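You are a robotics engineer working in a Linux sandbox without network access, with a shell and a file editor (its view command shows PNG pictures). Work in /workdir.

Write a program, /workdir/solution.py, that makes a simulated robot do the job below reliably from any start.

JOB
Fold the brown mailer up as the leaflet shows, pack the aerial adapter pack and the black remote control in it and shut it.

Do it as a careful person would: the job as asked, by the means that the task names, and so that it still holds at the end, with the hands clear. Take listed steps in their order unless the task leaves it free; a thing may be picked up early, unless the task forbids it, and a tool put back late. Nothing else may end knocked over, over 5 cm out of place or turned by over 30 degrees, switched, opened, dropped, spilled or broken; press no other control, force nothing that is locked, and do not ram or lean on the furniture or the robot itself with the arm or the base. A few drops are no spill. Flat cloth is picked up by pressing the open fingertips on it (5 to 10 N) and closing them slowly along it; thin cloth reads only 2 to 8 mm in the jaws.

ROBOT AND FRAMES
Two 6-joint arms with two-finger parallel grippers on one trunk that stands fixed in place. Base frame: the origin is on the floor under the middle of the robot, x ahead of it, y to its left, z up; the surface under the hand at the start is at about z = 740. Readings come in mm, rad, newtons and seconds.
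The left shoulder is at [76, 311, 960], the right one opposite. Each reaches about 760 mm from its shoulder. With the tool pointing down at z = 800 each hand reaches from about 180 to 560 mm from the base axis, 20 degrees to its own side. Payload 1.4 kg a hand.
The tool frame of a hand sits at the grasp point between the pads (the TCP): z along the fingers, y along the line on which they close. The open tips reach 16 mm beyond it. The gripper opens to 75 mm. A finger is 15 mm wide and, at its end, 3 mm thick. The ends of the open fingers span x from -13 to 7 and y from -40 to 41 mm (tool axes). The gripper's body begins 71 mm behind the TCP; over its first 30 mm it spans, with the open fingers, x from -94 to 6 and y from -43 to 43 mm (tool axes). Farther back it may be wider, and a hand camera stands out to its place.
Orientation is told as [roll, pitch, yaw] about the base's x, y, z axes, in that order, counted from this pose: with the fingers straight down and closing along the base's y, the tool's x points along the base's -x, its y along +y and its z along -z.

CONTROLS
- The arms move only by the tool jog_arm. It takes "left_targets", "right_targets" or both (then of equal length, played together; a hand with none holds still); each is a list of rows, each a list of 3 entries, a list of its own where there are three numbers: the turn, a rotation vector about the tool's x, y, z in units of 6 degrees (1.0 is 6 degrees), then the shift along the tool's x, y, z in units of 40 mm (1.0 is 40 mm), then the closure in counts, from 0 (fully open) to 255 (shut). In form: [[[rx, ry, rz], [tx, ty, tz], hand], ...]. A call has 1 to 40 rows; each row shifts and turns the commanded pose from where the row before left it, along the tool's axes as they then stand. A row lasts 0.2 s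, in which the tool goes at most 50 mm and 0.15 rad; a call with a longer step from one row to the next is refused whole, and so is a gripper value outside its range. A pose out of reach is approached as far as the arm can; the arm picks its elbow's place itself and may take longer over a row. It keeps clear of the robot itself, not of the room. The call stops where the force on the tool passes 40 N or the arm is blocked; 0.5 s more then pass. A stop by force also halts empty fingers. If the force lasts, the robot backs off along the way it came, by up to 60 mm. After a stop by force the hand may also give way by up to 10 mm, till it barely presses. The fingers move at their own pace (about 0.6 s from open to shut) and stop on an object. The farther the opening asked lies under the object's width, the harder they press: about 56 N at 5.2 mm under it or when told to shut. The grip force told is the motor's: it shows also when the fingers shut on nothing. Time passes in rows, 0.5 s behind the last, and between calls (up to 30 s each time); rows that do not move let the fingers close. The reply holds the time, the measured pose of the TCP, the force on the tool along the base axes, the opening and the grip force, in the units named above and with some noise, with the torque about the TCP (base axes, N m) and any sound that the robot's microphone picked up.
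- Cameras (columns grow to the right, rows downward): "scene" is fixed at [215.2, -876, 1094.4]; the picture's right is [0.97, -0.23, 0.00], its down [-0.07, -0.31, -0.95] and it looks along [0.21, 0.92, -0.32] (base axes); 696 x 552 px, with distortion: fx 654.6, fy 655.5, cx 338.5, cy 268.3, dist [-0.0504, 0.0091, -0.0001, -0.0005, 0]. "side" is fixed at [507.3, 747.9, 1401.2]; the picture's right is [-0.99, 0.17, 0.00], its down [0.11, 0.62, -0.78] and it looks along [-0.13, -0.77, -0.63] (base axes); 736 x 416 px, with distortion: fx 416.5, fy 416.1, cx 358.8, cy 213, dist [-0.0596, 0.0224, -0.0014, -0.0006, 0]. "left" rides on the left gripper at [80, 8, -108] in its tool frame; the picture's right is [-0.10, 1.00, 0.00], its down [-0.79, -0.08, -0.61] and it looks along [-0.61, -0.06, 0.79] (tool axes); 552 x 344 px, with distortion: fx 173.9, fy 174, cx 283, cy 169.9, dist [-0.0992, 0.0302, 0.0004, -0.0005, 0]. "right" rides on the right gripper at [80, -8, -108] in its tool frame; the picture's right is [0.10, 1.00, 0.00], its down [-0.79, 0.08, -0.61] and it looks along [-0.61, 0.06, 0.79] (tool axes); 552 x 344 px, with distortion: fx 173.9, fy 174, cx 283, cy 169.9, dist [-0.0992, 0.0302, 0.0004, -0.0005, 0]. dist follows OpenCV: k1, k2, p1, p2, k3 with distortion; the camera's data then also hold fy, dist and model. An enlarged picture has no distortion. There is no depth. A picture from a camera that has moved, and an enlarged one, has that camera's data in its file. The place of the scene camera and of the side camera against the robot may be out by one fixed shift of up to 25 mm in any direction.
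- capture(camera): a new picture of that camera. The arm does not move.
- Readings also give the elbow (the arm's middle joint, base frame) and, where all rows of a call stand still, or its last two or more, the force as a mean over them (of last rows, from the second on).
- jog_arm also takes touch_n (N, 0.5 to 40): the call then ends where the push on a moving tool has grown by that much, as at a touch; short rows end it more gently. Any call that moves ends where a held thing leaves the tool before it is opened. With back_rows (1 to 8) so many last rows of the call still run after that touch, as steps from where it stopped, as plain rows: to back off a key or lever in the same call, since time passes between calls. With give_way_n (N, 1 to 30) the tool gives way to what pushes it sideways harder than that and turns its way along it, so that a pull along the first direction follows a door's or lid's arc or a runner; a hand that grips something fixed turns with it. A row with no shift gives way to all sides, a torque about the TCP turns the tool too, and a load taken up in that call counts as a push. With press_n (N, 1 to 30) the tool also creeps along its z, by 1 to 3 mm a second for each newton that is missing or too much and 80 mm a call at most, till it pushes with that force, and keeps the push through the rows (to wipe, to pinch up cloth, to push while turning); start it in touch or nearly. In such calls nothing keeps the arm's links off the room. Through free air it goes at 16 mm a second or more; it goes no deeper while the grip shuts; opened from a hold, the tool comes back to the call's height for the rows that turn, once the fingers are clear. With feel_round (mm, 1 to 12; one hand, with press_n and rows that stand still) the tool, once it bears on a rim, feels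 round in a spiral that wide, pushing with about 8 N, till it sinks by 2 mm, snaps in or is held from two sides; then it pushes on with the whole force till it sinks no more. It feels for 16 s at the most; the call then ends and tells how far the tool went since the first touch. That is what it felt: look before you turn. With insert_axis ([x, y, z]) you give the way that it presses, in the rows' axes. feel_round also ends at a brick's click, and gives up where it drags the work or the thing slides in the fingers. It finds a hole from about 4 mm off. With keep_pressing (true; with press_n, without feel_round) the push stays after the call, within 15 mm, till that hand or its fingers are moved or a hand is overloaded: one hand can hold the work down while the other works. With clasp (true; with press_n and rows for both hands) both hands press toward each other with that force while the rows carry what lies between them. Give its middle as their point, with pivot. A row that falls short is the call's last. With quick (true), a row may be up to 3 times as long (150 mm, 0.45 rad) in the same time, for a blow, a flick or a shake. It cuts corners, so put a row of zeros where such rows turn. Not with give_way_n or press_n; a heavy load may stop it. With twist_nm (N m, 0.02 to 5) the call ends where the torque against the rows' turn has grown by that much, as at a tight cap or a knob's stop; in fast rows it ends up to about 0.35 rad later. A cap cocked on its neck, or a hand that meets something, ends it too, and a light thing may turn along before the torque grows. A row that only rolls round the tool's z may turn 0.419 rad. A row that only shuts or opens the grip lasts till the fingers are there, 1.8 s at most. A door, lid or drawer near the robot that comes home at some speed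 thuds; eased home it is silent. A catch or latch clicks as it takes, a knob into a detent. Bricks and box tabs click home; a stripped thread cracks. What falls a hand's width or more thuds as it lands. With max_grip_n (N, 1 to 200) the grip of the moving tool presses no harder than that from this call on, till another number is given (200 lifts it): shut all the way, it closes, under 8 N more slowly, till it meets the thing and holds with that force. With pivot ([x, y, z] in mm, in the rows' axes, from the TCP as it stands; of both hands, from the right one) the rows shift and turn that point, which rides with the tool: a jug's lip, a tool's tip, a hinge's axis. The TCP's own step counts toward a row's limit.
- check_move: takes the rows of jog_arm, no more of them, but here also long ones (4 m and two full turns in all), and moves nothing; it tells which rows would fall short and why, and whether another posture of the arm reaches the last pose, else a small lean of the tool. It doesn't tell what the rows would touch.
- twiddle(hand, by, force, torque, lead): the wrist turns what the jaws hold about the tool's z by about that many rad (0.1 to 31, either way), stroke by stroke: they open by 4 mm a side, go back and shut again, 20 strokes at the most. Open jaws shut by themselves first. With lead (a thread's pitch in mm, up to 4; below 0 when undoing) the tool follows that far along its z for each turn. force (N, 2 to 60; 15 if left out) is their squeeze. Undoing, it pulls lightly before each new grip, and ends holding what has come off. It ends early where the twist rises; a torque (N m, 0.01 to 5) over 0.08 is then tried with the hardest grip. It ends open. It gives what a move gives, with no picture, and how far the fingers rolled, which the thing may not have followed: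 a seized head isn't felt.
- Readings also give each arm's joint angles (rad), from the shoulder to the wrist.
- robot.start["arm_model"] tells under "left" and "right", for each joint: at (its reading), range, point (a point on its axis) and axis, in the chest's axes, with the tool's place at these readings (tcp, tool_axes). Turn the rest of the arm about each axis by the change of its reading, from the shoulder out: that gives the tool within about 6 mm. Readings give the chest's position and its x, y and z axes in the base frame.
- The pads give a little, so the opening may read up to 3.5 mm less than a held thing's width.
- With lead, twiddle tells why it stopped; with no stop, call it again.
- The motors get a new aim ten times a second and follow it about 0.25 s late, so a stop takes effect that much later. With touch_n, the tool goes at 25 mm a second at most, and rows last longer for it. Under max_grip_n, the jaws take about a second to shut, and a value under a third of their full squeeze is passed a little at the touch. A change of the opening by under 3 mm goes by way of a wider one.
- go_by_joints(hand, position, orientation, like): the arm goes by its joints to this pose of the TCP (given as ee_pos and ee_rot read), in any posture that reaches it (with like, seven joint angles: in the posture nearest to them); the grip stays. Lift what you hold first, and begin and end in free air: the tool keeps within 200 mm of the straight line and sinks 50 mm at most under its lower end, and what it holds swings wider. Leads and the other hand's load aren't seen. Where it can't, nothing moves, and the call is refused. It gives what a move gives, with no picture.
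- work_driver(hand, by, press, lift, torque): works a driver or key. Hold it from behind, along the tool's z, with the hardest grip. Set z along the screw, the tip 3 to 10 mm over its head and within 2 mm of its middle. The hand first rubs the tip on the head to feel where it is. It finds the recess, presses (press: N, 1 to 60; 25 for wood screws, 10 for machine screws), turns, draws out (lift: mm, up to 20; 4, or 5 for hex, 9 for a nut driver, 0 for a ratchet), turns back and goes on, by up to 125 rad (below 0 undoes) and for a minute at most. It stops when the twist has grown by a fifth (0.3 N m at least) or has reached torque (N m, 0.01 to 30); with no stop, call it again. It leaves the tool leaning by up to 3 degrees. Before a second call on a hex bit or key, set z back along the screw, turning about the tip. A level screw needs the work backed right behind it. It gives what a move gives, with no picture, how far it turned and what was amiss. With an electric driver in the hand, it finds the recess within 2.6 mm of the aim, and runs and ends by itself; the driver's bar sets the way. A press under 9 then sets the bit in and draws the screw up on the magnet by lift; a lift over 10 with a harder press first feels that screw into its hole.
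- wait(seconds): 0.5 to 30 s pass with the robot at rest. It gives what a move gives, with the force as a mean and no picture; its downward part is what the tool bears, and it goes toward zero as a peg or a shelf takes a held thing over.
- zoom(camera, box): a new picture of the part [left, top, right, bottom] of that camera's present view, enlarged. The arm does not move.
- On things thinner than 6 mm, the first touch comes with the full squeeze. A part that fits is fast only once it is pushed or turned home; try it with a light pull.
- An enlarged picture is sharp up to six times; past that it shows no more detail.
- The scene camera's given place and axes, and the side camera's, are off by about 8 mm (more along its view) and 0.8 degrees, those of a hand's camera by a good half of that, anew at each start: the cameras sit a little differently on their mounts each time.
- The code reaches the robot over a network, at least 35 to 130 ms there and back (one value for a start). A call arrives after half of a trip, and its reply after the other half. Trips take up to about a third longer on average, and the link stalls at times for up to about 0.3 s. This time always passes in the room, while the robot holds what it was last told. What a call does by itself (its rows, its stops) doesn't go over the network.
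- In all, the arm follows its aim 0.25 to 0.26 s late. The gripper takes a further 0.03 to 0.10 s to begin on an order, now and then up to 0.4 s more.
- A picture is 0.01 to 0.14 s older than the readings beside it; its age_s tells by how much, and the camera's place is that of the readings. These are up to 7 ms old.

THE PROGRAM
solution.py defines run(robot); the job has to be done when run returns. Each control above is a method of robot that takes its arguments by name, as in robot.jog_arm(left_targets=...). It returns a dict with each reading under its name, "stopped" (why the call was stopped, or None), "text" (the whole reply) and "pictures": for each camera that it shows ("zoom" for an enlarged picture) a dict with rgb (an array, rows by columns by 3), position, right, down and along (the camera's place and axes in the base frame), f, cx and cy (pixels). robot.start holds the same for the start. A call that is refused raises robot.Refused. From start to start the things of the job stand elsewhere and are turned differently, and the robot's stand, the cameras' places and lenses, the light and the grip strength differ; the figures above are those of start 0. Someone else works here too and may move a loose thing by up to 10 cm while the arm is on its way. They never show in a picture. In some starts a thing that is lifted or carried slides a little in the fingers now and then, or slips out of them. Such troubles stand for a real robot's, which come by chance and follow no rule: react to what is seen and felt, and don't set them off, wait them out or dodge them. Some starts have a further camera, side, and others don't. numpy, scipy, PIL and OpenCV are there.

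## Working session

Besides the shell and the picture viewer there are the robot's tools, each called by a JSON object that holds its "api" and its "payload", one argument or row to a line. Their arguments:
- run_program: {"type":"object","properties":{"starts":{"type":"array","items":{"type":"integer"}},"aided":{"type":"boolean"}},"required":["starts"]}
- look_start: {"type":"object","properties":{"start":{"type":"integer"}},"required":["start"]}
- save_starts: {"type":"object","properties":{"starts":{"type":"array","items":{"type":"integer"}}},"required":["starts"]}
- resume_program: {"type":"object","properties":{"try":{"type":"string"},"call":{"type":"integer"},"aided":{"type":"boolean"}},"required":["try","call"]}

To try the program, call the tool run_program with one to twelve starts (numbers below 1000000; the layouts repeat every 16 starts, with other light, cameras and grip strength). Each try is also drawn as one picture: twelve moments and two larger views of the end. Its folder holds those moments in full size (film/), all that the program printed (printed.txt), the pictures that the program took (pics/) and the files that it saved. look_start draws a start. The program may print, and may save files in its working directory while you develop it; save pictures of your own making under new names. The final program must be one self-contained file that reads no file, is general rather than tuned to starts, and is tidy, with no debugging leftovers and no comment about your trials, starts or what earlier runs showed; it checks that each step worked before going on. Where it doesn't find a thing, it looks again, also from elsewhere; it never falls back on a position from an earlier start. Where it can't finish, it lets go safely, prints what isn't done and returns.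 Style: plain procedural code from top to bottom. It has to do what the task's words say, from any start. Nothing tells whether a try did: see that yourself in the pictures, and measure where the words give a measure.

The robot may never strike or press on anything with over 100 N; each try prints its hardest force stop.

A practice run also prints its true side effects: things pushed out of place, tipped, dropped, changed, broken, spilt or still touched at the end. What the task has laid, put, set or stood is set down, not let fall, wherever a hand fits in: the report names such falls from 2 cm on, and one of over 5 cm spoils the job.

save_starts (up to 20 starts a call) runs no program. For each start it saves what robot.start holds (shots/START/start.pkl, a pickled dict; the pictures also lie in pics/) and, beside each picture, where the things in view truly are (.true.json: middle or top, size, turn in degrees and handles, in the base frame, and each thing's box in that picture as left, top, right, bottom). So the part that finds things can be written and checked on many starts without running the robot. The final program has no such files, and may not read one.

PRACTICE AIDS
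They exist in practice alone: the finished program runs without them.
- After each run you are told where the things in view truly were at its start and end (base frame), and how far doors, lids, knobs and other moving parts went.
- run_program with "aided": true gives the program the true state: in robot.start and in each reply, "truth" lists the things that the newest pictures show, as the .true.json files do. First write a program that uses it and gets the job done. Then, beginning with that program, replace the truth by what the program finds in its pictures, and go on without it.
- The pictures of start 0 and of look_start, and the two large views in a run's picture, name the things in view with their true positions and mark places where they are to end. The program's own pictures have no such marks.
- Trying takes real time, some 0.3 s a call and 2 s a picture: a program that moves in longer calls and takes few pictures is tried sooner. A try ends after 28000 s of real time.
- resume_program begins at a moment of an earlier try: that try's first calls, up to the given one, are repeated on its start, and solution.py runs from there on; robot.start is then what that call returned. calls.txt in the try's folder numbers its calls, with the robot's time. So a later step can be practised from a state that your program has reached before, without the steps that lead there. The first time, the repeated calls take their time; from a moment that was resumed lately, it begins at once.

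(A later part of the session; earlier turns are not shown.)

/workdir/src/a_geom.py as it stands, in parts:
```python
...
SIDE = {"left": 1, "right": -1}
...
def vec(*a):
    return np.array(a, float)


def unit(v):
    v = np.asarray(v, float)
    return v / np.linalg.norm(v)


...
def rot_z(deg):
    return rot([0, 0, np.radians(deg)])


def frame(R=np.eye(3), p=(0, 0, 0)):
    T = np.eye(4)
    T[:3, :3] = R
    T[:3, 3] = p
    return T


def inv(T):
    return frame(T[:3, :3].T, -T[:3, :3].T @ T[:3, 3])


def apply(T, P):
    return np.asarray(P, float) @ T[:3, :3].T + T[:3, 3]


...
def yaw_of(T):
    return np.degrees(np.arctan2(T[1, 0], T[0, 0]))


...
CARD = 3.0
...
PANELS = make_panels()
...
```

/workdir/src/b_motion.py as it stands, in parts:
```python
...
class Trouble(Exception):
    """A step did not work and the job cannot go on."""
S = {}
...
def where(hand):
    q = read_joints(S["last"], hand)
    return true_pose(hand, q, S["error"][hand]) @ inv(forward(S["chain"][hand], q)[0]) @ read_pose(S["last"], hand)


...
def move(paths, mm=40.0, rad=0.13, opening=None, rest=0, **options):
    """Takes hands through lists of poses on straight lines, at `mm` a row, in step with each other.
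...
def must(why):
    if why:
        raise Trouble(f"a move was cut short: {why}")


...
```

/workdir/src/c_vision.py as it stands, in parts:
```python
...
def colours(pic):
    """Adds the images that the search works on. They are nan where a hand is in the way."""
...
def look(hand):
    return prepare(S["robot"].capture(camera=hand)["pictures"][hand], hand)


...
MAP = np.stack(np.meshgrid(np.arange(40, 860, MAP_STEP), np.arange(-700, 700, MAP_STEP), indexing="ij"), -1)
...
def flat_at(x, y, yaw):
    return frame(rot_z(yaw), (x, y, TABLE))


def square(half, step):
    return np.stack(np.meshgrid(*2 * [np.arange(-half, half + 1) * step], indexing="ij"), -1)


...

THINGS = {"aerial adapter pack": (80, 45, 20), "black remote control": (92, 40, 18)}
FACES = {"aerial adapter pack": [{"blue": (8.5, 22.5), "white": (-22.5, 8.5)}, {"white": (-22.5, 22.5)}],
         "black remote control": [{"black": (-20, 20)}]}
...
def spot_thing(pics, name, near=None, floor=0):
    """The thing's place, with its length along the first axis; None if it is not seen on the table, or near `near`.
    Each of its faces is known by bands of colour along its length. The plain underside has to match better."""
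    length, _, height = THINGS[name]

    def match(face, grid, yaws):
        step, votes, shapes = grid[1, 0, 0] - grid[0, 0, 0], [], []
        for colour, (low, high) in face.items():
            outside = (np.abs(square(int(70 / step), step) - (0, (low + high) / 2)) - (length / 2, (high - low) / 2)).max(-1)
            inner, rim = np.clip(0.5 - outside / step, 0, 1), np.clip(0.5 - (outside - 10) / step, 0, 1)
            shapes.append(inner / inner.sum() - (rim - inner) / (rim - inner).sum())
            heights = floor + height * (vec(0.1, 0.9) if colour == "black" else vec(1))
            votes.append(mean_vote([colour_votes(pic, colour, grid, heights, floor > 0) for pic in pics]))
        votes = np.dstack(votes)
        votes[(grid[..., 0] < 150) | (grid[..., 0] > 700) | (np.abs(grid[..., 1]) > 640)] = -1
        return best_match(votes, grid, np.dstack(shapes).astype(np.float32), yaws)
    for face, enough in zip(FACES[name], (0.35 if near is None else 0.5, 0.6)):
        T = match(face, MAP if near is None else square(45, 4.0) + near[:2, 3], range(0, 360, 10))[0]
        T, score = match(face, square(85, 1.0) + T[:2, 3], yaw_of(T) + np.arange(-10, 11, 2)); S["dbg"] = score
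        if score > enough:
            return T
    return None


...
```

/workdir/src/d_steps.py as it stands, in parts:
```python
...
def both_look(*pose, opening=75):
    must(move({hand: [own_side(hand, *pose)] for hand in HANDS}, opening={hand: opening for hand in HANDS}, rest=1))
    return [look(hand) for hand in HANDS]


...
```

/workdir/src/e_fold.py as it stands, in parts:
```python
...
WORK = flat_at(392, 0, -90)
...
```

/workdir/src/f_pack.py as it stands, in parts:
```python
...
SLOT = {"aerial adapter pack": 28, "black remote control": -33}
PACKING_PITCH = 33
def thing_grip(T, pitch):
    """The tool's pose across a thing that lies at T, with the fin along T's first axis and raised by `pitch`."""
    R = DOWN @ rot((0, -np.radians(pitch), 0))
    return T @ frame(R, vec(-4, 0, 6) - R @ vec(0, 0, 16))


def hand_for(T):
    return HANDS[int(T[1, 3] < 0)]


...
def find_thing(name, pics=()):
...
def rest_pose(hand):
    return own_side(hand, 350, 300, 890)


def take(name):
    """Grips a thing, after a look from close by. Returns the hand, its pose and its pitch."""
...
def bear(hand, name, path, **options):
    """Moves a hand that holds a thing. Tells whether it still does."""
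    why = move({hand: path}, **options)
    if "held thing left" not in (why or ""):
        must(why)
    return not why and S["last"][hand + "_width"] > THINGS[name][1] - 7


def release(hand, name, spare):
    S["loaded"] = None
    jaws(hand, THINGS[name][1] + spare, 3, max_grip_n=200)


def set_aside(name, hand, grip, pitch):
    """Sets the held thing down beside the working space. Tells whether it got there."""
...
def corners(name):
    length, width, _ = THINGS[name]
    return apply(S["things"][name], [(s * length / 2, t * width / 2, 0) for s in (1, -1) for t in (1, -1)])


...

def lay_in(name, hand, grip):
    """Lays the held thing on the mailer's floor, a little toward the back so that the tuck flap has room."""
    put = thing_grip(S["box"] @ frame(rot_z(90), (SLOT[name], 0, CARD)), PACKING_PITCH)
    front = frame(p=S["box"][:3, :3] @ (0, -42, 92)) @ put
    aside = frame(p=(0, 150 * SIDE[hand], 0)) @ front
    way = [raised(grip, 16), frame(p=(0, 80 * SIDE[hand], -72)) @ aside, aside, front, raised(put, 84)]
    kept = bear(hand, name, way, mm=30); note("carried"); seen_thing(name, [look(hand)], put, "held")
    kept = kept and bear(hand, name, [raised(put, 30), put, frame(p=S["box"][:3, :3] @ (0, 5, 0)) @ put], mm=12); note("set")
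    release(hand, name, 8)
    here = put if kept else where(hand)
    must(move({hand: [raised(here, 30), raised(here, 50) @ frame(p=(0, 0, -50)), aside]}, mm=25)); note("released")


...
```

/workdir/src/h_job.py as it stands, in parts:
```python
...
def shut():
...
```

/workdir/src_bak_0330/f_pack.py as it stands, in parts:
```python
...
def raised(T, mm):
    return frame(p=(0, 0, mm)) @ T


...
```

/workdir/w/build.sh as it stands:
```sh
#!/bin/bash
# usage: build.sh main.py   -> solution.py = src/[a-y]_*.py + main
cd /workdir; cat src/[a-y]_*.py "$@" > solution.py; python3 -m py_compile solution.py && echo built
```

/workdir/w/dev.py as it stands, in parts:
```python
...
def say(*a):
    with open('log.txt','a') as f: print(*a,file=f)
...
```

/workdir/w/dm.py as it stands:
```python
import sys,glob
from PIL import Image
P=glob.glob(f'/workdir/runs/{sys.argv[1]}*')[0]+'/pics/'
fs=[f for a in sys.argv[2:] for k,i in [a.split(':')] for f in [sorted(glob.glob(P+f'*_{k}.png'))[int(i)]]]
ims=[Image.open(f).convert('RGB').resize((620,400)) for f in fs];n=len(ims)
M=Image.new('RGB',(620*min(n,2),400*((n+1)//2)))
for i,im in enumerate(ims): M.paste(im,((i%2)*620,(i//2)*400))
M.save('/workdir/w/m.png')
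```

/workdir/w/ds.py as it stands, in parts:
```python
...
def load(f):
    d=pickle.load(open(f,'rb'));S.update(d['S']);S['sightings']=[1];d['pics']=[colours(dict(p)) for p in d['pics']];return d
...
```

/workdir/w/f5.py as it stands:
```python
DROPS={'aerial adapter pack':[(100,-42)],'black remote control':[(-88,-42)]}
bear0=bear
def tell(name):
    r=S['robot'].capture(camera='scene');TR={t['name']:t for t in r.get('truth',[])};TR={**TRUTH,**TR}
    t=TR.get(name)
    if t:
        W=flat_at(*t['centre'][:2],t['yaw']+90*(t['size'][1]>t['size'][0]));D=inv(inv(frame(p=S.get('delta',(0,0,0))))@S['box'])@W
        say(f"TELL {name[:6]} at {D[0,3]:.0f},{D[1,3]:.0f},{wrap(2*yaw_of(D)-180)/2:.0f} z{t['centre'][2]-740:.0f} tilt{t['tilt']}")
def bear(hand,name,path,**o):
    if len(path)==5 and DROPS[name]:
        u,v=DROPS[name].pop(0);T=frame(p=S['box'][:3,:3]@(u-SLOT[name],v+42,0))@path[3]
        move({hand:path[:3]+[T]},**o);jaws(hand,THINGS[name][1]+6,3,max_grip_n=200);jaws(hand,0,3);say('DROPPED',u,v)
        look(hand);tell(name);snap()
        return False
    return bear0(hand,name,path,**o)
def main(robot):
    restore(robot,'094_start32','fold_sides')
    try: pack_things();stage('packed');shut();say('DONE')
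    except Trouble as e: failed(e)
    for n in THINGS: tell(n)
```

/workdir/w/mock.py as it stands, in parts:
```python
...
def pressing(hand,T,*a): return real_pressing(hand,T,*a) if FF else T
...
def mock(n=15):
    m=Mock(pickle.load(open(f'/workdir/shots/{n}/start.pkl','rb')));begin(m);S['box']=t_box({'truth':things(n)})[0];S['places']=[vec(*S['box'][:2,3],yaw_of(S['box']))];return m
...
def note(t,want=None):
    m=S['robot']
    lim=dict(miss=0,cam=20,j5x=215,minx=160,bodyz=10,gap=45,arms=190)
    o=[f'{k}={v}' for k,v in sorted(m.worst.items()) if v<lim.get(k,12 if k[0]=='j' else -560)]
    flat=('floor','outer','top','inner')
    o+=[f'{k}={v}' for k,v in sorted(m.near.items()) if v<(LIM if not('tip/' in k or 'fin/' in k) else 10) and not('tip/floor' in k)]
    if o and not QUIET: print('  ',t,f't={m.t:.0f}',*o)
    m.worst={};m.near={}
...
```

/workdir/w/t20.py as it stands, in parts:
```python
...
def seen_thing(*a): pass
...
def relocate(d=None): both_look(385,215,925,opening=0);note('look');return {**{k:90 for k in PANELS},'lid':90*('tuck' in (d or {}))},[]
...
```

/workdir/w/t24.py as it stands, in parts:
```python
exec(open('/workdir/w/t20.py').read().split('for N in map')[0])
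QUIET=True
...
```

```bash
cd /workdir && cat > w/t25.py <<'E'
import pickle,sys,glob
from multiprocessing import Pool
for f in sorted(glob.glob('/workdir/src/[a-y]_*.py')): exec(open(f).read())
N='aerial adapter pack'
FACES[N]=FACES[N][1:]
def one(f):
    d=pickle.load(open(f,'rb'));S.update(d['S']);S['sightings']=[1]
    pics=[colours(p) for p in d['pics']];o=f.split('runs/')[1]
    for near,floor in ((d['box'],CARD),(None,0)):
        T=spot_thing(pics,N,near,floor);sc=S['dbg'];D=None if T is None else inv(d['box'])@T
        o+=f' | {sc:.2f} '+('' if T is None else f'{D[0,3]:.0f},{D[1,3]:.0f},{yaw_of(D):.0f}')
    return o
fs=glob.glob('/workdir/runs/096*/d_box_13*')+sorted(glob.glob('/workdir/runs/09[4]*/d_box_*shut.pkl')+glob.glob('/workdir/runs/086*/d_box_*shut.pkl'))+sorted(glob.glob('/workdir/runs/094*/d_box_1[01]_fold_sides.pkl'))
with Pool(4) as p:
    for o in p.map(one,fs): print(o)
E
time python3 w/t25.py 2>&1 | cut -c1-110
```

```text
096_start32/d_box_13_packed.pkl | 0.53 135,-41,93 | 0.55 135,-42,93
086_start16/d_box_17_shut.pkl | 0.61 -91,165,170 | 0.66 -96,167,160
086_start19/d_box_18_shut.pkl | 0.16  | 0.27 
086_start20/d_box_17_shut.pkl | 0.18  | 0.69 -63,227,-178
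086_start22/d_box_19_shut.pkl | 0.17  | 0.65 -67,196,156
086_start23/d_box_17_shut.pkl | 0.58 -53,181,180 | 0.63 -170,184,-24
086_start25/d_box_18_shut.pkl | 0.45  | 0.64 -156,203,152
086_start27/d_box_17_shut.pkl | 0.13  | 0.27 
086_start28/d_box_17_shut.pkl | 0.20  | 0.64 -96,223,166
086_start45/d_box_20_shut.pkl | 0.21  | 0.27 
086_start47/d_box_17_shut.pkl | 0.59 -143,178,170 | 0.63 -156,181,-24
094_start32/d_box_17_shut.pkl | 0.67 -95,165,158 | 0.67 -97,168,158
094_start33/d_box_17_shut.pkl | 0.16  | 0.28 
094_start34/d_box_17_shut.pkl | 0.18  | 0.66 -137,210,-26
094_start35/d_box_16_shut.pkl | 0.25  | 0.30 
094_start36/d_box_17_shut.pkl | 0.16  | 0.72 -63,228,180
094_start37/d_box_16_shut.pkl | 0.18  | 0.46 -31,238,14
094_start38/d_box_17_shut.pkl | 0.40  | 0.63 -67,196,-24
094_start39/d_box_17_shut.pkl | 0.58 -52,182,180 | 0.61 -171,184,-24
094_start40/d_box_17_shut.pkl | 0.32  | 0.65 -182,201,-24
094_start41/d_box_17_shut.pkl | 0.40  | 0.61 -158,203,-30
094_start42/d_box_19_shut.pkl | 0.22  | 0.27 
094_start43/d_box_17_shut.pkl | 0.12  | 0.27 
094_start32/d_box_10_fold_sides.pkl | 0.31  | 0.88 427,5,93
094_start33/d_box_10_fold_sides.pkl | 0.30  | 0.87 418,11,92
094_start34/d_box_10_fold_sides.pkl | 0.25  | 0.88 414,7,90
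094_start36/d_box_10_fold_sides.pkl | 0.31  | 0.84 426,19,92
094_start38/d_box_10_fold_sides.pkl | 0.30  | 0.85 429,-0,91
094_start39/d_box_10_fold_sides.pkl | 0.36  | 0.84 427,6,92
094_start40/d_box_10_fold_sides.pkl | 0.34  | 0.88 423,1,90
094_start41/d_box_10_fold_sides.pkl | 0.28  | 0.85 413,19,91
094_start42/d_box_10_fold_sides.pkl | 0.31  | 0.87 418,6,90
094_start43/d_box_10_fold_sides.pkl | 0.24  | 0.86 415,12,91
real	0m8.116s
user	0m13.431s
sys	0m1.018s
```

```bash
cd /workdir && python3 - <<'E'
p='src/c_vision.py';s=open(p).read()
s=s.replace("Each of its faces is known by bands of colour along its length. The plain underside has to match better.","Each face is known by bands of colour along its length. A plain white one is not sought as far off as the leaflet.")
s=s.replace("def match(face, grid, yaws):","def match(face, far, grid, yaws):")
s=s.replace("(grid[..., 0] > 700)","(grid[..., 0] > far)")
s=s.replace('''    for face, enough in zip(FACES[name], (0.35 if near is None else 0.5, 0.6)):
        T = match(face, MAP if near is None else square(45, 4.0) + near[:2, 3], range(0, 360, 10))[0]
        T, score = match(face, square(85''','''    for face, far, enough in zip(FACES[name], (700, 570), (0.35 if near is None else 0.5, 0.45)):
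        T = match(face, far, MAP if near is None else square(45, 4.0) + near[:2, 3], range(0, 360, 10))[0]
        T, score = match(face, far, square(85''')
open(p,'w').write(s)

p='src/f_pack.py';s=open(p).read()
a=s.index('def lay_in(');
s=s[:a]+'''def slot_grip(u, v, w):
    """The tool's pose across a thing that lies from front to back, at this place in the mailer's frame."""
    return thing_grip(S["box"] @ frame(rot_z(90), (u, v, w)), PACKING_PITCH)


def lay_in(name, hand, grip):
    """Lays the held thing on the mailer's floor, a little toward the back so that the tuck flap has room."""
    put, over, aside = (slot_grip(SLOT[name] + u, v, CARD + w) for u, v, w in ((0, 0, 0), (0, -14, 88), (-150 * SIDE[hand], -18, 92)))
    way = [raised(grip, 16), frame(p=(0, 80 * SIDE[hand], -72)) @ aside, aside, over, raised(put, 78)]
    kept = bear(hand, name, way, mm=30); note("carried"); seen_thing(name, [look(hand)], put, "held")
    kept = kept and bear(hand, name, [raised(put, 30), put, slot_grip(SLOT[name], 5, CARD)], mm=12); note("set")
    release(hand, name, 8)
    here = put if kept else where(hand)
    must(move({hand: [raised(here, 30), raised(here, 50) @ frame(p=(0, 0, -50)), frame(p=(-25, 0, 0)) @ aside]}, mm=25)); note("released")


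def nudge(name, u, v):
    """Slides a thing under a fingertip from (u, v), where the jaws have no room, to its slot or away from the mailer."""
    hand, inside = hand_for(S["things"][name]), abs(u) < 90
    goal = vec(SLOT[name], 4) if inside else vec(205 * np.sign(u), -20)
    first, last = (slot_grip(*p, THINGS[name][2] + CARD * inside - 6) for p in ((u, v), goal))
    force = S["box"][:3, :3] @ (*(3 * unit(goal - (u, v))), -6)
    over = [rest_pose(hand), slot_grip(u, -30, 120), slot_grip(u, min(v, 0), 80)]
    must(move({hand: over}, opening={hand: 0}, mm=30))
    must(move({hand: [raised(first, 15), first, pressing(hand, first, (0, 0, -6))]}, mm=12)); note("on thing")
    must(move({hand: [pressing(hand, T, force) for T in (first, last)]}, mm=8, rest=2)); note("nudged")
    must(move({hand: [last, raised(last, 30), slot_grip(goal[0], -30, 120), rest_pose(hand)]}, mm=25))


def packed(name):
    """Looks for the thing in the mailer, or else anywhere. Tells whether it lies in its slot, clear of all flaps."""
    pics = relocate()[1]
    T = spot_thing(pics, name, S["box"], CARD); seen_thing(name, pics, S["box"], "packed", T)
    S["things"][name] = find_thing(name, pics) if T is None else T
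    return (np.abs(apply(inv(S["box"]), corners(name))[:, :2] - (SLOT[name], 8)) < (38, 58)).all()


def pack(name):
    for _ in range(6):
        u, v, _ = apply(inv(S["box"]), S["things"][name][:3, 3])
        if abs(u) < 170 and abs(v) < 70:
            nudge(name, u, v)
        else:
            hand, grip, pitch = take(name)
            if pitch != PACKING_PITCH:
                set_aside(name, hand, grip, pitch)
                continue
            lay_in(name, hand, grip)
        if packed(name):
            return
    if (np.abs(apply(inv(S["box"]), corners(name))[:, :2]) > (90, 64)).any():
        raise Trouble(f"the {name} could not be packed")
'''
open(p,'w').write(s)
E
python3 w/t25.py 2>&1 | sed -n '1,4p' ; cat w/t20.py | head -50; sed -n 1,200p w/mock.py | cut -c1-190
```

```text
096_start32/d_box_13_packed.pkl | 0.53 135,-41,93 | 0.55 135,-42,93
086_start16/d_box_17_shut.pkl | 0.61 -91,165,170 | 0.66 -96,167,160
086_start19/d_box_18_shut.pkl | 0.16  | 0.27 
086_start20/d_box_17_shut.pkl | 0.18  | 0.69 -63,227,-178
exec(open('/workdir/w/col.py').read());exec(open('/workdir/w/mock.py').read())
import os
FF=bool(os.environ.get("FF"))
import os
def truth_of(n,name):
    t=[t for t in things(n) if t['name']==name][0]
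    return flat_at(*t['centre'][:2],t['yaw']+90*(t['size'][1]>t['size'][0]))
def seen_thing(*a): pass
def stage(n): pass
def dump(*a): pass
def glance(n): pass
def relocate(d=None): both_look(385,215,925,opening=0);note('look');return {**{k:90 for k in PANELS},'lid':90*('tuck' in (d or {}))},[]
def packed(*a): return True
def follow_blank(): both_look(350,140,900)
def say(*a): pass
def spot_thing(pics,name,near=None): return S['things'].get(name,truth_of(N,name))
def survey():
    for p in SURVEY+GAUGING: both_look(*p)
    S['robot'].near={};S['robot'].worst={}
    return [1]
def leaflet_foot(p): return float(os.environ.get('FOOT',650))
def search_mailer(p,B,*a): return B,{}
def sight_blank(p): return 1
j0=jaws
def jaws(hand,opening,rows=2,**o):
    m=S['robot']
    if o.get('max_grip_n')==30: m.hold[hand]=44 if hand=='right' else 39
    if o.get('max_grip_n')==200: m.hold[hand]=0
    w=j0(hand,opening,rows,**o)
    return w if o or opening else 6
for N in map(int,sys.argv[2:]):
    m=mock(N);print('start',N)
    try:
        lay_out()
        if sys.argv[1]=='all': [st() for _,st in STEPS[1:]]
    except Trouble as e: print('TROUBLE',e)
    print('t',m.t)
# offline dry run: kinematics + clearance to panels (S['angles']).  usage: exec after col.py
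from scipy.spatial import cKDTree
PGRID={}
for n_,(_,_,_,poly_) in PANELS.items():
    P_=np.array(poly_);g_=np.stack(np.meshgrid(np.arange(P_[:,0].min(),P_[:,0].max(),5),np.arange(P_[:,1].min(),P_[:,1].max(),5)),-1).reshape(-1,2)
    g_=np.vstack([g_[in_polygon(poly_,g_)],outline_points(poly_,4)[0]]);PGRID[n_]=np.c_[g_,np.full(len(g_),1.5)]
TREES={}
def ptree():
    a=S.get('angles',{});k=tuple(sorted(a.items()))
    if k not in TREES:
        F=panel_frames(a);TREES[k]=(cKDTree(np.vstack([apply(F[n],g) for n,g in PGRID.items()])),np.concatenate([[n]*len(g) for n,g in PGRID.items()]))
    return TREES[k]
real_pressing=pressing;FF=True
def pressing(hand,T,*a): return real_pressing(hand,T,*a) if FF else T
class Mock:
    class Refused(Exception): pass
    def __init__(s,start):
        s.start=start;s.r=dict(start);s.t=0;s.rows=0
        s.ch={h:arm_chain(start,h) for h in HANDS};s.T={h:read_pose(start,h) for h in HANDS};s.q={h:read_joints(start,h) for h in HANDS};s.w={h:75. for h in HANDS}
        s.pts={};s.worst={};s.trace=[];s.hold={};s.near={}
    def parts(s,h):
        w=round(s.w[h]/5)*5
        if w not in s.pts:
            P=hand_parts(w);P['fin']=np.vstack([P.pop('f+'),P.pop('f-')]);P['tip']=P['fin'][P['fin'][:,2]>-15];P['fin']=P['fin'][P['fin'][:,2]<=-15]
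            b=P['body'];P['body']=b[(np.abs(b[:,1])>42)|(b[:,0]<-93)|(b[:,0]>5)|(b[:,2]>-72)]
            st={'fin':7,'tip':3,'body':4,'cyl':3,'cam':4}
            s.pts[w]=(np.vstack([p[::st[k]] for k,p in P.items()]),np.concatenate([[k]*len(p[::st[k]]) for k,p in P.items()]))
        return s.pts[w]
    def P(s,h): return apply(s.T[h],s.parts(h)[0])
    def low(s,k,v):
        s.worst[k]=min(s.worst.get(k,1e9),round(float(v)))
    def jog_arm(s,left_targets=None,right_targets=None,**o):
        R={h:r for h,r in (('left',left_targets),('right',right_targets)) if r}
        n={len(r) for r in R.values()};assert len(n)==1 and max(n)<=40
        for i in range(max(n)):
            for h,r in R.items():
                rv,t,g=r[i];rv=np.radians(6)*np.array(rv);t=40*np.array(t)
                assert np.linalg.norm(t)<=50.01 and np.linalg.norm(rv)<=0.1501,(h,t,rv)
                s.T[h]=s.T[h]@frame(rot(rv),t);s.w[h]=max(s.hold.get(h,0),75*(1-g/255))
                s.q[h],m=inverse(s.ch[h],s.T[h],s.q[h]);s.low('miss',-m)
                mar=np.degrees(np.minimum(s.q[h]-s.ch[h]['range'][:,0],s.ch[h]['range'][:,1]-s.q[h]));s.low(f'j{h[0]}{mar.argmin()+1}',mar.min())
                P=s.P(h);J=forward(s.ch[h],s.q[h])[1]
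                s.low('minx',min(P[:,0].min(),J[3:5,0].min()))
                lf=np.abs(P[:,1])<230
                if lf.any(): s.low('-maxx',-(P[lf,0]-np.minimum(P[lf,2]-740,250)*.5).max())
                c=apply(s.T[h],(88,0,-120));s.low('cam',max(c[0]-180,c[2]-860));s.low('j5x',J[4,0])
                if not FF:
                    names=s.parts(h)[1];s.low('bodyz',P[(names!='tip'),2].min()-740)
                    tr,pn=ptree();iB=inv(S['box']);d,k=tr.query(apply(iB,P),distance_upper_bound=25)
                    A=np.vstack([np.linspace(J[i],J[i+1],8) for i in (2,3,4)]);da,ka=tr.query(apply(iB,A),distance_upper_bound=70)
                    for dd,kk,nn in ((d-1.5,k,names),(da-43,ka,np.array(['arm']*len(A)))):
                        for j in np.flatnonzero(dd<25):
                            key=f'{h[0]}.{nn[j]}/{pn[kk[j]]}';s.near[key]=min(s.near.get(key,99),round(dd[j]))
            if np.linalg.norm(s.T['left'][:3,3]-s.T['right'][:3,3])<400: s.low('gap',cKDTree(s.P('left')).query(s.P('right'))[0].min())
            L=[forward(s.ch[h],s.q[h]) for h in HANDS];L=[np.vstack([np.linspace(J[i],J[i+1],10) for i in (1,2,3,4)]) for _,J,_ in L]
            s.low('arms',np.linalg.norm(L[0][:,None]-L[1][None],axis=-1).min())
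            s.t+=.2;s.trace.append({h:(s.T[h].copy(),s.w[h]) for h in HANDS})
        s.t+=.6
        return s.reply()
    def wait(s,seconds): s.t+=seconds;return s.reply()
    def reply(s):
        r=dict(s.r,stopped=None,time_s=s.t,text='')
        for h in HANDS:
            r[h+'_ee_pos']=s.T[h][:3,3].copy();r[h+'_ee_rot']=Rotation.from_matrix(s.T[h][:3,:3]@DOWN).as_euler('xyz')
            q=np.zeros(7);q[JOINTS]=s.q[h];r[h+'_joint angles']=q;r[h+'_width']=s.w[h]
        return r
    def capture(s,camera): return {'pictures':{camera:s.start['pictures'][camera]}}
def mock(n=15):
    m=Mock(pickle.load(open(f'/workdir/shots/{n}/start.pkl','rb')));begin(m);S['box']=t_box({'truth':things(n)})[0];S['places']=[vec(*S['box'][:2,3],yaw_of(S['box']))];return m
QUIET=False;LIM=18
def note(t,want=None):
    m=S['robot']
    lim=dict(miss=0,cam=20,j5x=215,minx=160,bodyz=10,gap=45,arms=190)
    o=[f'{k}={v}' for k,v in sorted(m.worst.items()) if v<lim.get(k,12 if k[0]=='j' else -560)]
    flat=('floor','outer','top','inner')
    o+=[f'{k}={v}' for k,v in sorted(m.near.items()) if v<(LIM if not('tip/' in k or 'fin/' in k) else 10) and not('tip/floor' in k)]
    if o and not QUIET: print('  ',t,f't={m.t:.0f}',*o)
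    m.worst={};m.near={}
def say(*a): print(*a)
def snap(*a,**k): pass
def mark(n): pass
def look(h): return None
def things(n):
    import json
    return [t for f in glob.glob(f'/workdir/shots/{n}/pics/*.true.json') for t in json.load(open(f))['things']]
```

```bash
cd /workdir && sed -i '/^FACES\[N\]/d' w/t25.py && python3 w/t25.py 2>&1 | cut -c1-90 | awk '{printf "%s  ;  ", substr($0,10)} NR%2==0{print ""}'; cat > w/t26.py <<'E'
src=open('/workdir/w/t20.py').read();exec(src[:src.index('for N in map')])
for N in (0,5):
  for B in (WORK,flat_at(372,18,-83),flat_at(410,-18,-97)):
    m=mock(N);S['box']=B;S['flip']=1;S['angles']={k:90 for k in PANELS if k not in('floor','lid','tuck','wing+','wing-')}
    both_look(385,215,925,opening=0);m.near={};m.worst={}
    S['things']={'aerial adapter pack':flat_at(400,-425,0),'black remote control':flat_at(400,425,0)}
    print('box',B[:2,3],round(yaw_of(B)))
    for n,s in zip(THINGS,(1,-1)):
        pack(n);relocate()
        if N==0:
          for u,v in ((60,-8),(120,-20),(120,10)):
            print(' nudge',s*u,v);S['things'][n]=B@frame(rot_z(90),(s*u,v,0));nudge(n,s*u,v);note('off');relocate()
E
python3 w/t26.py | cut -c1-170 | head -70
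```

```text
32/d_box_13_packed.pkl | 0.53 135,-41,93 | 0.55 135,-42,93  ;  16/d_box_17_shut.pkl | 0.18  | 0.27   ;  
19/d_box_18_shut.pkl | 0.16  | 0.27   ;  20/d_box_17_shut.pkl | 0.19  | 0.27   ;  
22/d_box_19_shut.pkl | 0.17  | 0.27   ;  23/d_box_17_shut.pkl | 0.27  | 0.28   ;  
25/d_box_18_shut.pkl | 0.25  | 0.27   ;  27/d_box_17_shut.pkl | 0.13  | 0.27   ;  
28/d_box_17_shut.pkl | 0.21  | 0.27   ;  45/d_box_20_shut.pkl | 0.21  | 0.27   ;  
47/d_box_17_shut.pkl | 0.31  | 0.32   ;  32/d_box_17_shut.pkl | 0.21  | 0.27   ;  
33/d_box_17_shut.pkl | 0.16  | 0.28   ;  34/d_box_17_shut.pkl | 0.26  | 0.27   ;  
35/d_box_16_shut.pkl | 0.25  | 0.30   ;  36/d_box_17_shut.pkl | 0.16  | 0.27   ;  
37/d_box_16_shut.pkl | 0.20  | 0.27   ;  38/d_box_17_shut.pkl | 0.20  | 0.27   ;  
39/d_box_17_shut.pkl | 0.22  | 0.27   ;  40/d_box_17_shut.pkl | 0.20  | 0.27   ;  
41/d_box_17_shut.pkl | 0.25  | 0.27   ;  42/d_box_19_shut.pkl | 0.22  | 0.27   ;  
43/d_box_17_shut.pkl | 0.15  | 0.27   ;  32/d_box_10_fold_sides.pkl | 0.31  | 0.81 425,5,91  ;  
33/d_box_10_fold_sides.pkl | 0.30  | 0.79 414,11,90  ;  34/d_box_10_fold_sides.pkl | 0.25  | 0.82 411,8,90  ;  
36/d_box_10_fold_sides.pkl | 0.31  | 0.85 427,19,-88  ;  38/d_box_10_fold_sides.pkl | 0.30  | 0.83 425,-0,91  ;  
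39/d_box_10_fold_sides.pkl | 0.36  | 0.83 424,7,90  ;  40/d_box_10_fold_sides.pkl | 0.34  | 0.81 420,1,90  ;  
41/d_box_10_fold_sides.pkl | 0.28  | 0.85 416,19,-89  ;  42/d_box_10_fold_sides.pkl | 0.31  | 0.80 415,6,90  ;  
43/d_box_10_fold_sides.pkl | 0.24  | 0.84 416,12,-89  ;  box [392.   0.] -90
   set t=15 r.body/front=13 r.fin/front=6 r.fin/inner+=9
   released t=19 r.body/front=14 r.fin/inner+=4
 nudge 60 -8
   on thing t=26 r.fin/inner+=5
   nudged t=29 r.fin/front=9 r.fin/inner+=5
 nudge 120 -20
   on thing t=40 r.fin/outer+=6
   nudged t=43 r.fin/outer+=6
 nudge 120 10
   on thing t=53 r.fin/outer+=8 r.fin/top+=5
   nudged t=56 r.fin/outer+=8 r.fin/top+=5
   set t=73 l.body/front=13 l.fin/front=6 l.fin/inner-=7 l.fin/top-=7
   released t=77 l.body/front=14 l.fin/inner-=4 l.fin/top-=3
 nudge -60 -8
   on thing t=85 l.fin/front=7 l.fin/inner-=6 l.fin/top-=8
   nudged t=87 l.fin/front=7 l.fin/inner-=6 l.fin/top-=9
 nudge -120 -20
   on thing t=98 l.fin/outer-=5 l.fin/top-=6
   nudged t=101 l.fin/outer-=5 l.fin/top-=6
 nudge -120 10
   on thing t=111 l.fin/outer-=6 l.fin/top-=4
   nudged t=115 l.fin/outer-=6 l.fin/top-=4
box [372.  18.] -83
   set t=15 r.body/front=13 r.fin/front=6 r.fin/inner+=9
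   released t=19 r.body/front=14 r.fin/inner+=4
 nudge 60 -8
   on thing t=26 r.fin/inner+=5
   nudged t=29 r.fin/front=9 r.fin/inner+=5 r.fin/top+=9
 nudge 120 -20
   on thing t=40 r.fin/outer+=6
   nudged t=43 r.fin/outer+=6
 nudge 120 10
   on thing t=53 r.fin/outer+=8 r.fin/top+=5
   nudged t=57 r.fin/outer+=8 r.fin/top+=5
   carried t=71 cam=3 minx=154
   set t=73 l.body/front=13 l.fin/front=6 l.fin/inner-=7 l.fin/top-=7
   released t=78 minx=129 l.body/front=14 l.fin/inner-=4 l.fin/top-=3
   look t=79 minx=155
 nudge -60 -8
   on thing t=85 minx=158 l.fin/front=7 l.fin/inner-=6 l.fin/top-=8
   nudged t=87 l.fin/front=7 l.fin/inner-=6 l.fin/top-=9
 nudge -120 -20
   on thing t=98 cam=7 minx=150 l.fin/outer-=5 l.fin/top-=6
   nudged t=101 cam=3 minx=156 l.fin/outer-=5 l.fin/top-=6
   off t=104 cam=3 minx=140
 nudge -120 10
   on thing t=111 minx=150 l.fin/outer-=6 l.fin/top-=4
   nudged t=114 cam=3 minx=156 l.fin/outer-=6 l.fin/top-=4
   off t=117 cam=3 minx=140
box [410. -18.] -97
   set t=15 r.body/front=13 r.fin/front=6 r.fin/inner+=9
   released t=19 r.body/front=14 r.fin/inner+=4
 nudge 60 -8
   on thing t=26 r.fin/inner+=5
   nudged t=28 r.fin/front=9 r.fin/inner+=5
 nudge 120 -20
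   on thing t=39 r.fin/outer+=6
   nudged t=43 r.fin/outer+=6
 nudge 120 10
   on thing t=52 r.fin/outer+=8 r.fin/top+=5
   nudged t=56 r.fin/outer+=8 r.fin/top+=5
   set t=73 l.body/front=13 l.fin/front=6 l.fin/inner-=7 l.fin/top-=7
   released t=77 l.body/front=14 l.fin/inner-=4 l.fin/top-=3
 nudge -60 -8
   on thing t=84 l.fin/front=7 l.fin/inner-=6 l.fin/top-=8
   nudged t=86 l.fin/front=7 l.fin/inner-=6 l.fin/top-=9
 nudge -120 -20
   on thing t=97 l.fin/outer-=5 l.fin/top-=6
   nudged t=101 l.fin/outer-=5 l.fin/top-=6
```

```bash
cd /workdir && sed -i 's/frame(p=(-25, 0, 0)) @ aside\]/aside]/' src/f_pack.py && sed -i "s/(u-SLOT\[name\],v+42,0)/(u-SLOT[name],v+14,0)/; 1s/.*/DROPS={'aerial adapter pack':[(62,-15)],'black remote control':[(-100,-15)]}/" w/f5.py && cat >> w/f5.py <<'E'
packed0=packed
def packed(name):
    r=packed0(name);tell(name);D=inv(S['box'])@S['things'][name];say(f'PACKED? {r} at {D[0,3]:.0f},{D[1,3]:.0f}');return r
E
w/build.sh w/dev.py w/f5.py
```

```text
built
```

{"api": "resume_program", "payload": {
  "try": "094_start32",
  "call": 192,
  "aided": true
}}

```text
start 32: the program ran to its end; ended at 501 s after 31 calls; force stops 0; side effects: kit adapter was dropped, not set down; aerial adapter pack was let fall 7 cm into its place; picture: runs/099_start32/film.png
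truly, at the start (base frame, mm): brown mailer middle [388.0, 44.0, 741.0], turned 121.0 degrees; aerial adapter pack middle [436.0, -421.0, 750.0], turned 39.0 degrees; brown mailer inside top [385.0, 42.0, 743.0], turned 121.0 degrees; black remote control middle [423.0, 341.0, 749.0], turned -9.0 degrees; brown mailer right outer wall middle [324.0, 151.0, 741.0], turned to -0.0 degrees (shut 90.0, open 0.0); brown mailer right wall top middle [306.0, 181.0, 741.0], turned to 0.0 degrees (shut 90.0, open 0.0); brown mailer right back ear middle [255.0, 98.0, 741.0], turned to 0.0 degrees (shut 90.0, open 0.0); brown mailer right inner wall middle [289.0, 211.0, 741.0], turned to 0.0 degrees (shut 90.0, open 0.0); brown mailer right front ear middle [404.0, 187.0, 741.0], turned to -0.0 degrees (shut 90.0, open 0.0); brown mailer back wall middle [313.0, -1.0, 741.0], turned to -0.0 degrees (shut 90.0, open 0.0); brown mailer right lid wing middle [184.0, 45.0, 741.0], turned to 0.0 degrees (shut 90.0, open 0.0); brown mailer front wall middle [464.0, 89.0, 741.0], turned to 0.0 degrees (shut 90.0, open 0.0); brown mailer lid middle [238.0, -45.0, 741.0], turned to -0.0 degrees (shut 90.0, open 0.0); brown mailer left back ear middle [373.0, -99.0, 741.0], turned to 0.0 degrees (shut 90.0, open 0.0); brown mailer left outer wall middle [452.0, -63.0, 741.0], turned to -0.0 degrees (shut 90.0, open 0.0); brown mailer left front ear middle [522.0, -10.0, 741.0], turned to -0.0 degrees (shut 90.0, open 0.0)
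truly, at the end (base frame, mm): brown mailer middle [404.0, 1.0, 741.0], turned -91.0 degrees; aerial adapter pack middle [393.0, -50.0, 765.0], turned -2.0 degrees; brown mailer inside top [408.0, 1.0, 743.0], turned -91.0 degrees; black remote control middle [401.0, 426.0, 749.0], turned -89.0 degrees; brown mailer left lid wing middle [468.0, 106.0, 860.0], turned to 0.1 degrees (shut 90.0, open 0.0); brown mailer right lid wing middle [466.0, -105.0, 860.0], turned to 0.8 degrees (shut 90.0, open 0.0); brown mailer left wall top middle [405.0, 92.0, 805.0], turned to 90.0 degrees (shut 90.0, open 0.0); brown mailer right wall top middle [403.0, -89.0, 805.0], turned to 89.4 degrees (shut 90.0, open 0.0); brown mailer left outer wall middle [405.0, 95.0, 773.0], turned to 89.5 degrees (shut 90.0, open 0.0); brown mailer left inner wall middle [405.0, 88.0, 774.0], turned to 89.3 degrees (shut 90.0, open 0.0); brown mailer right outer wall middle [403.0, -92.0, 773.0], turned to 89.5 degrees (shut 90.0, open 0.0); brown mailer left back ear middle [438.0, 91.0, 773.0], turned to 89.5 degrees (shut 90.0, open 0.0); brown mailer right inner wall middle [403.0, -85.0, 774.0], turned to 89.9 degrees (shut 90.0, open 0.0); brown mailer right back ear middle [436.0, -89.0, 773.0], turned to 89.5 degrees (shut 90.0, open 0.0); brown mailer tuck flap middle [473.0, 1.0, 942.0], turned to 0.5 degrees (shut 90.0, open 0.0); brown mailer lid middle [467.0, 1.0, 859.0], turned to -2.2 degrees (shut 90.0, open 0.0)
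truly, parts that move: brown mailer right outer wall turns from 90 (shut) to 0 (open) degrees: -0 at the start, -0 to 89.5 on the way, 89.5 at the end; brown mailer right wall top turns from 90 (shut) to 0 (open) degrees: 0 at the start, 0 to 89.4 on the way, 89.4 at the end; brown mailer right back ear turns from 90 (shut) to 0 (open) degrees: 0 at the start, 0 to 89.5 on the way, 89.5 at the end; brown mailer right inner wall turns from 90 (shut) to 0 (open) degrees: 0 at the start, 0 to 89.9 on the way, 89.9 at the end; brown mailer right front ear turns from 90 (shut) to 0 (open) degrees: -0 at the start, -0 to 89.5 on the way, 89.5 at the end; brown mailer back wall turns from 90 (shut) to 0 (open) degrees: -0 at the start, -0 to 88 on the way, 88 at the end; brown mailer right lid wing turns from 90 (shut) to 0 (open) degrees: 0 at the start, 0 to 0.8 on the way, 0.8 at the end; brown mailer front wall turns from 90 (shut) to 0 (open) degrees: 0 at the start, 0 to 89.3 on the way, 89.3 at the end
```

```bash
cd /workdir && grep -E "DROPPED|TELL|PACKED|EXC|nudged|on thing|DONE|stop:" runs/099*/log.txt | cut -c1-200; python3 w/dm.py 099 zoom:0 zoom:-1 right:-4 left:-3
```

```text
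DROPPED 62 -15
TELL aerial at 55,-14,-1 z25 tilt90
PACKED aerial 0.27 None
EXC Trouble('the aerial adapter pack was not found') ["packed:r=packed0(name);tell(name);D=inv(S['box'])@S['thin", 'packed:S["things"][name] = find_thing(name, pics) if T is', 'find_thing:raise Troubl
TELL aerial at 51,-10,-1 z25 tilt90
TELL black  at -425,-10,2 z9 tilt0
```

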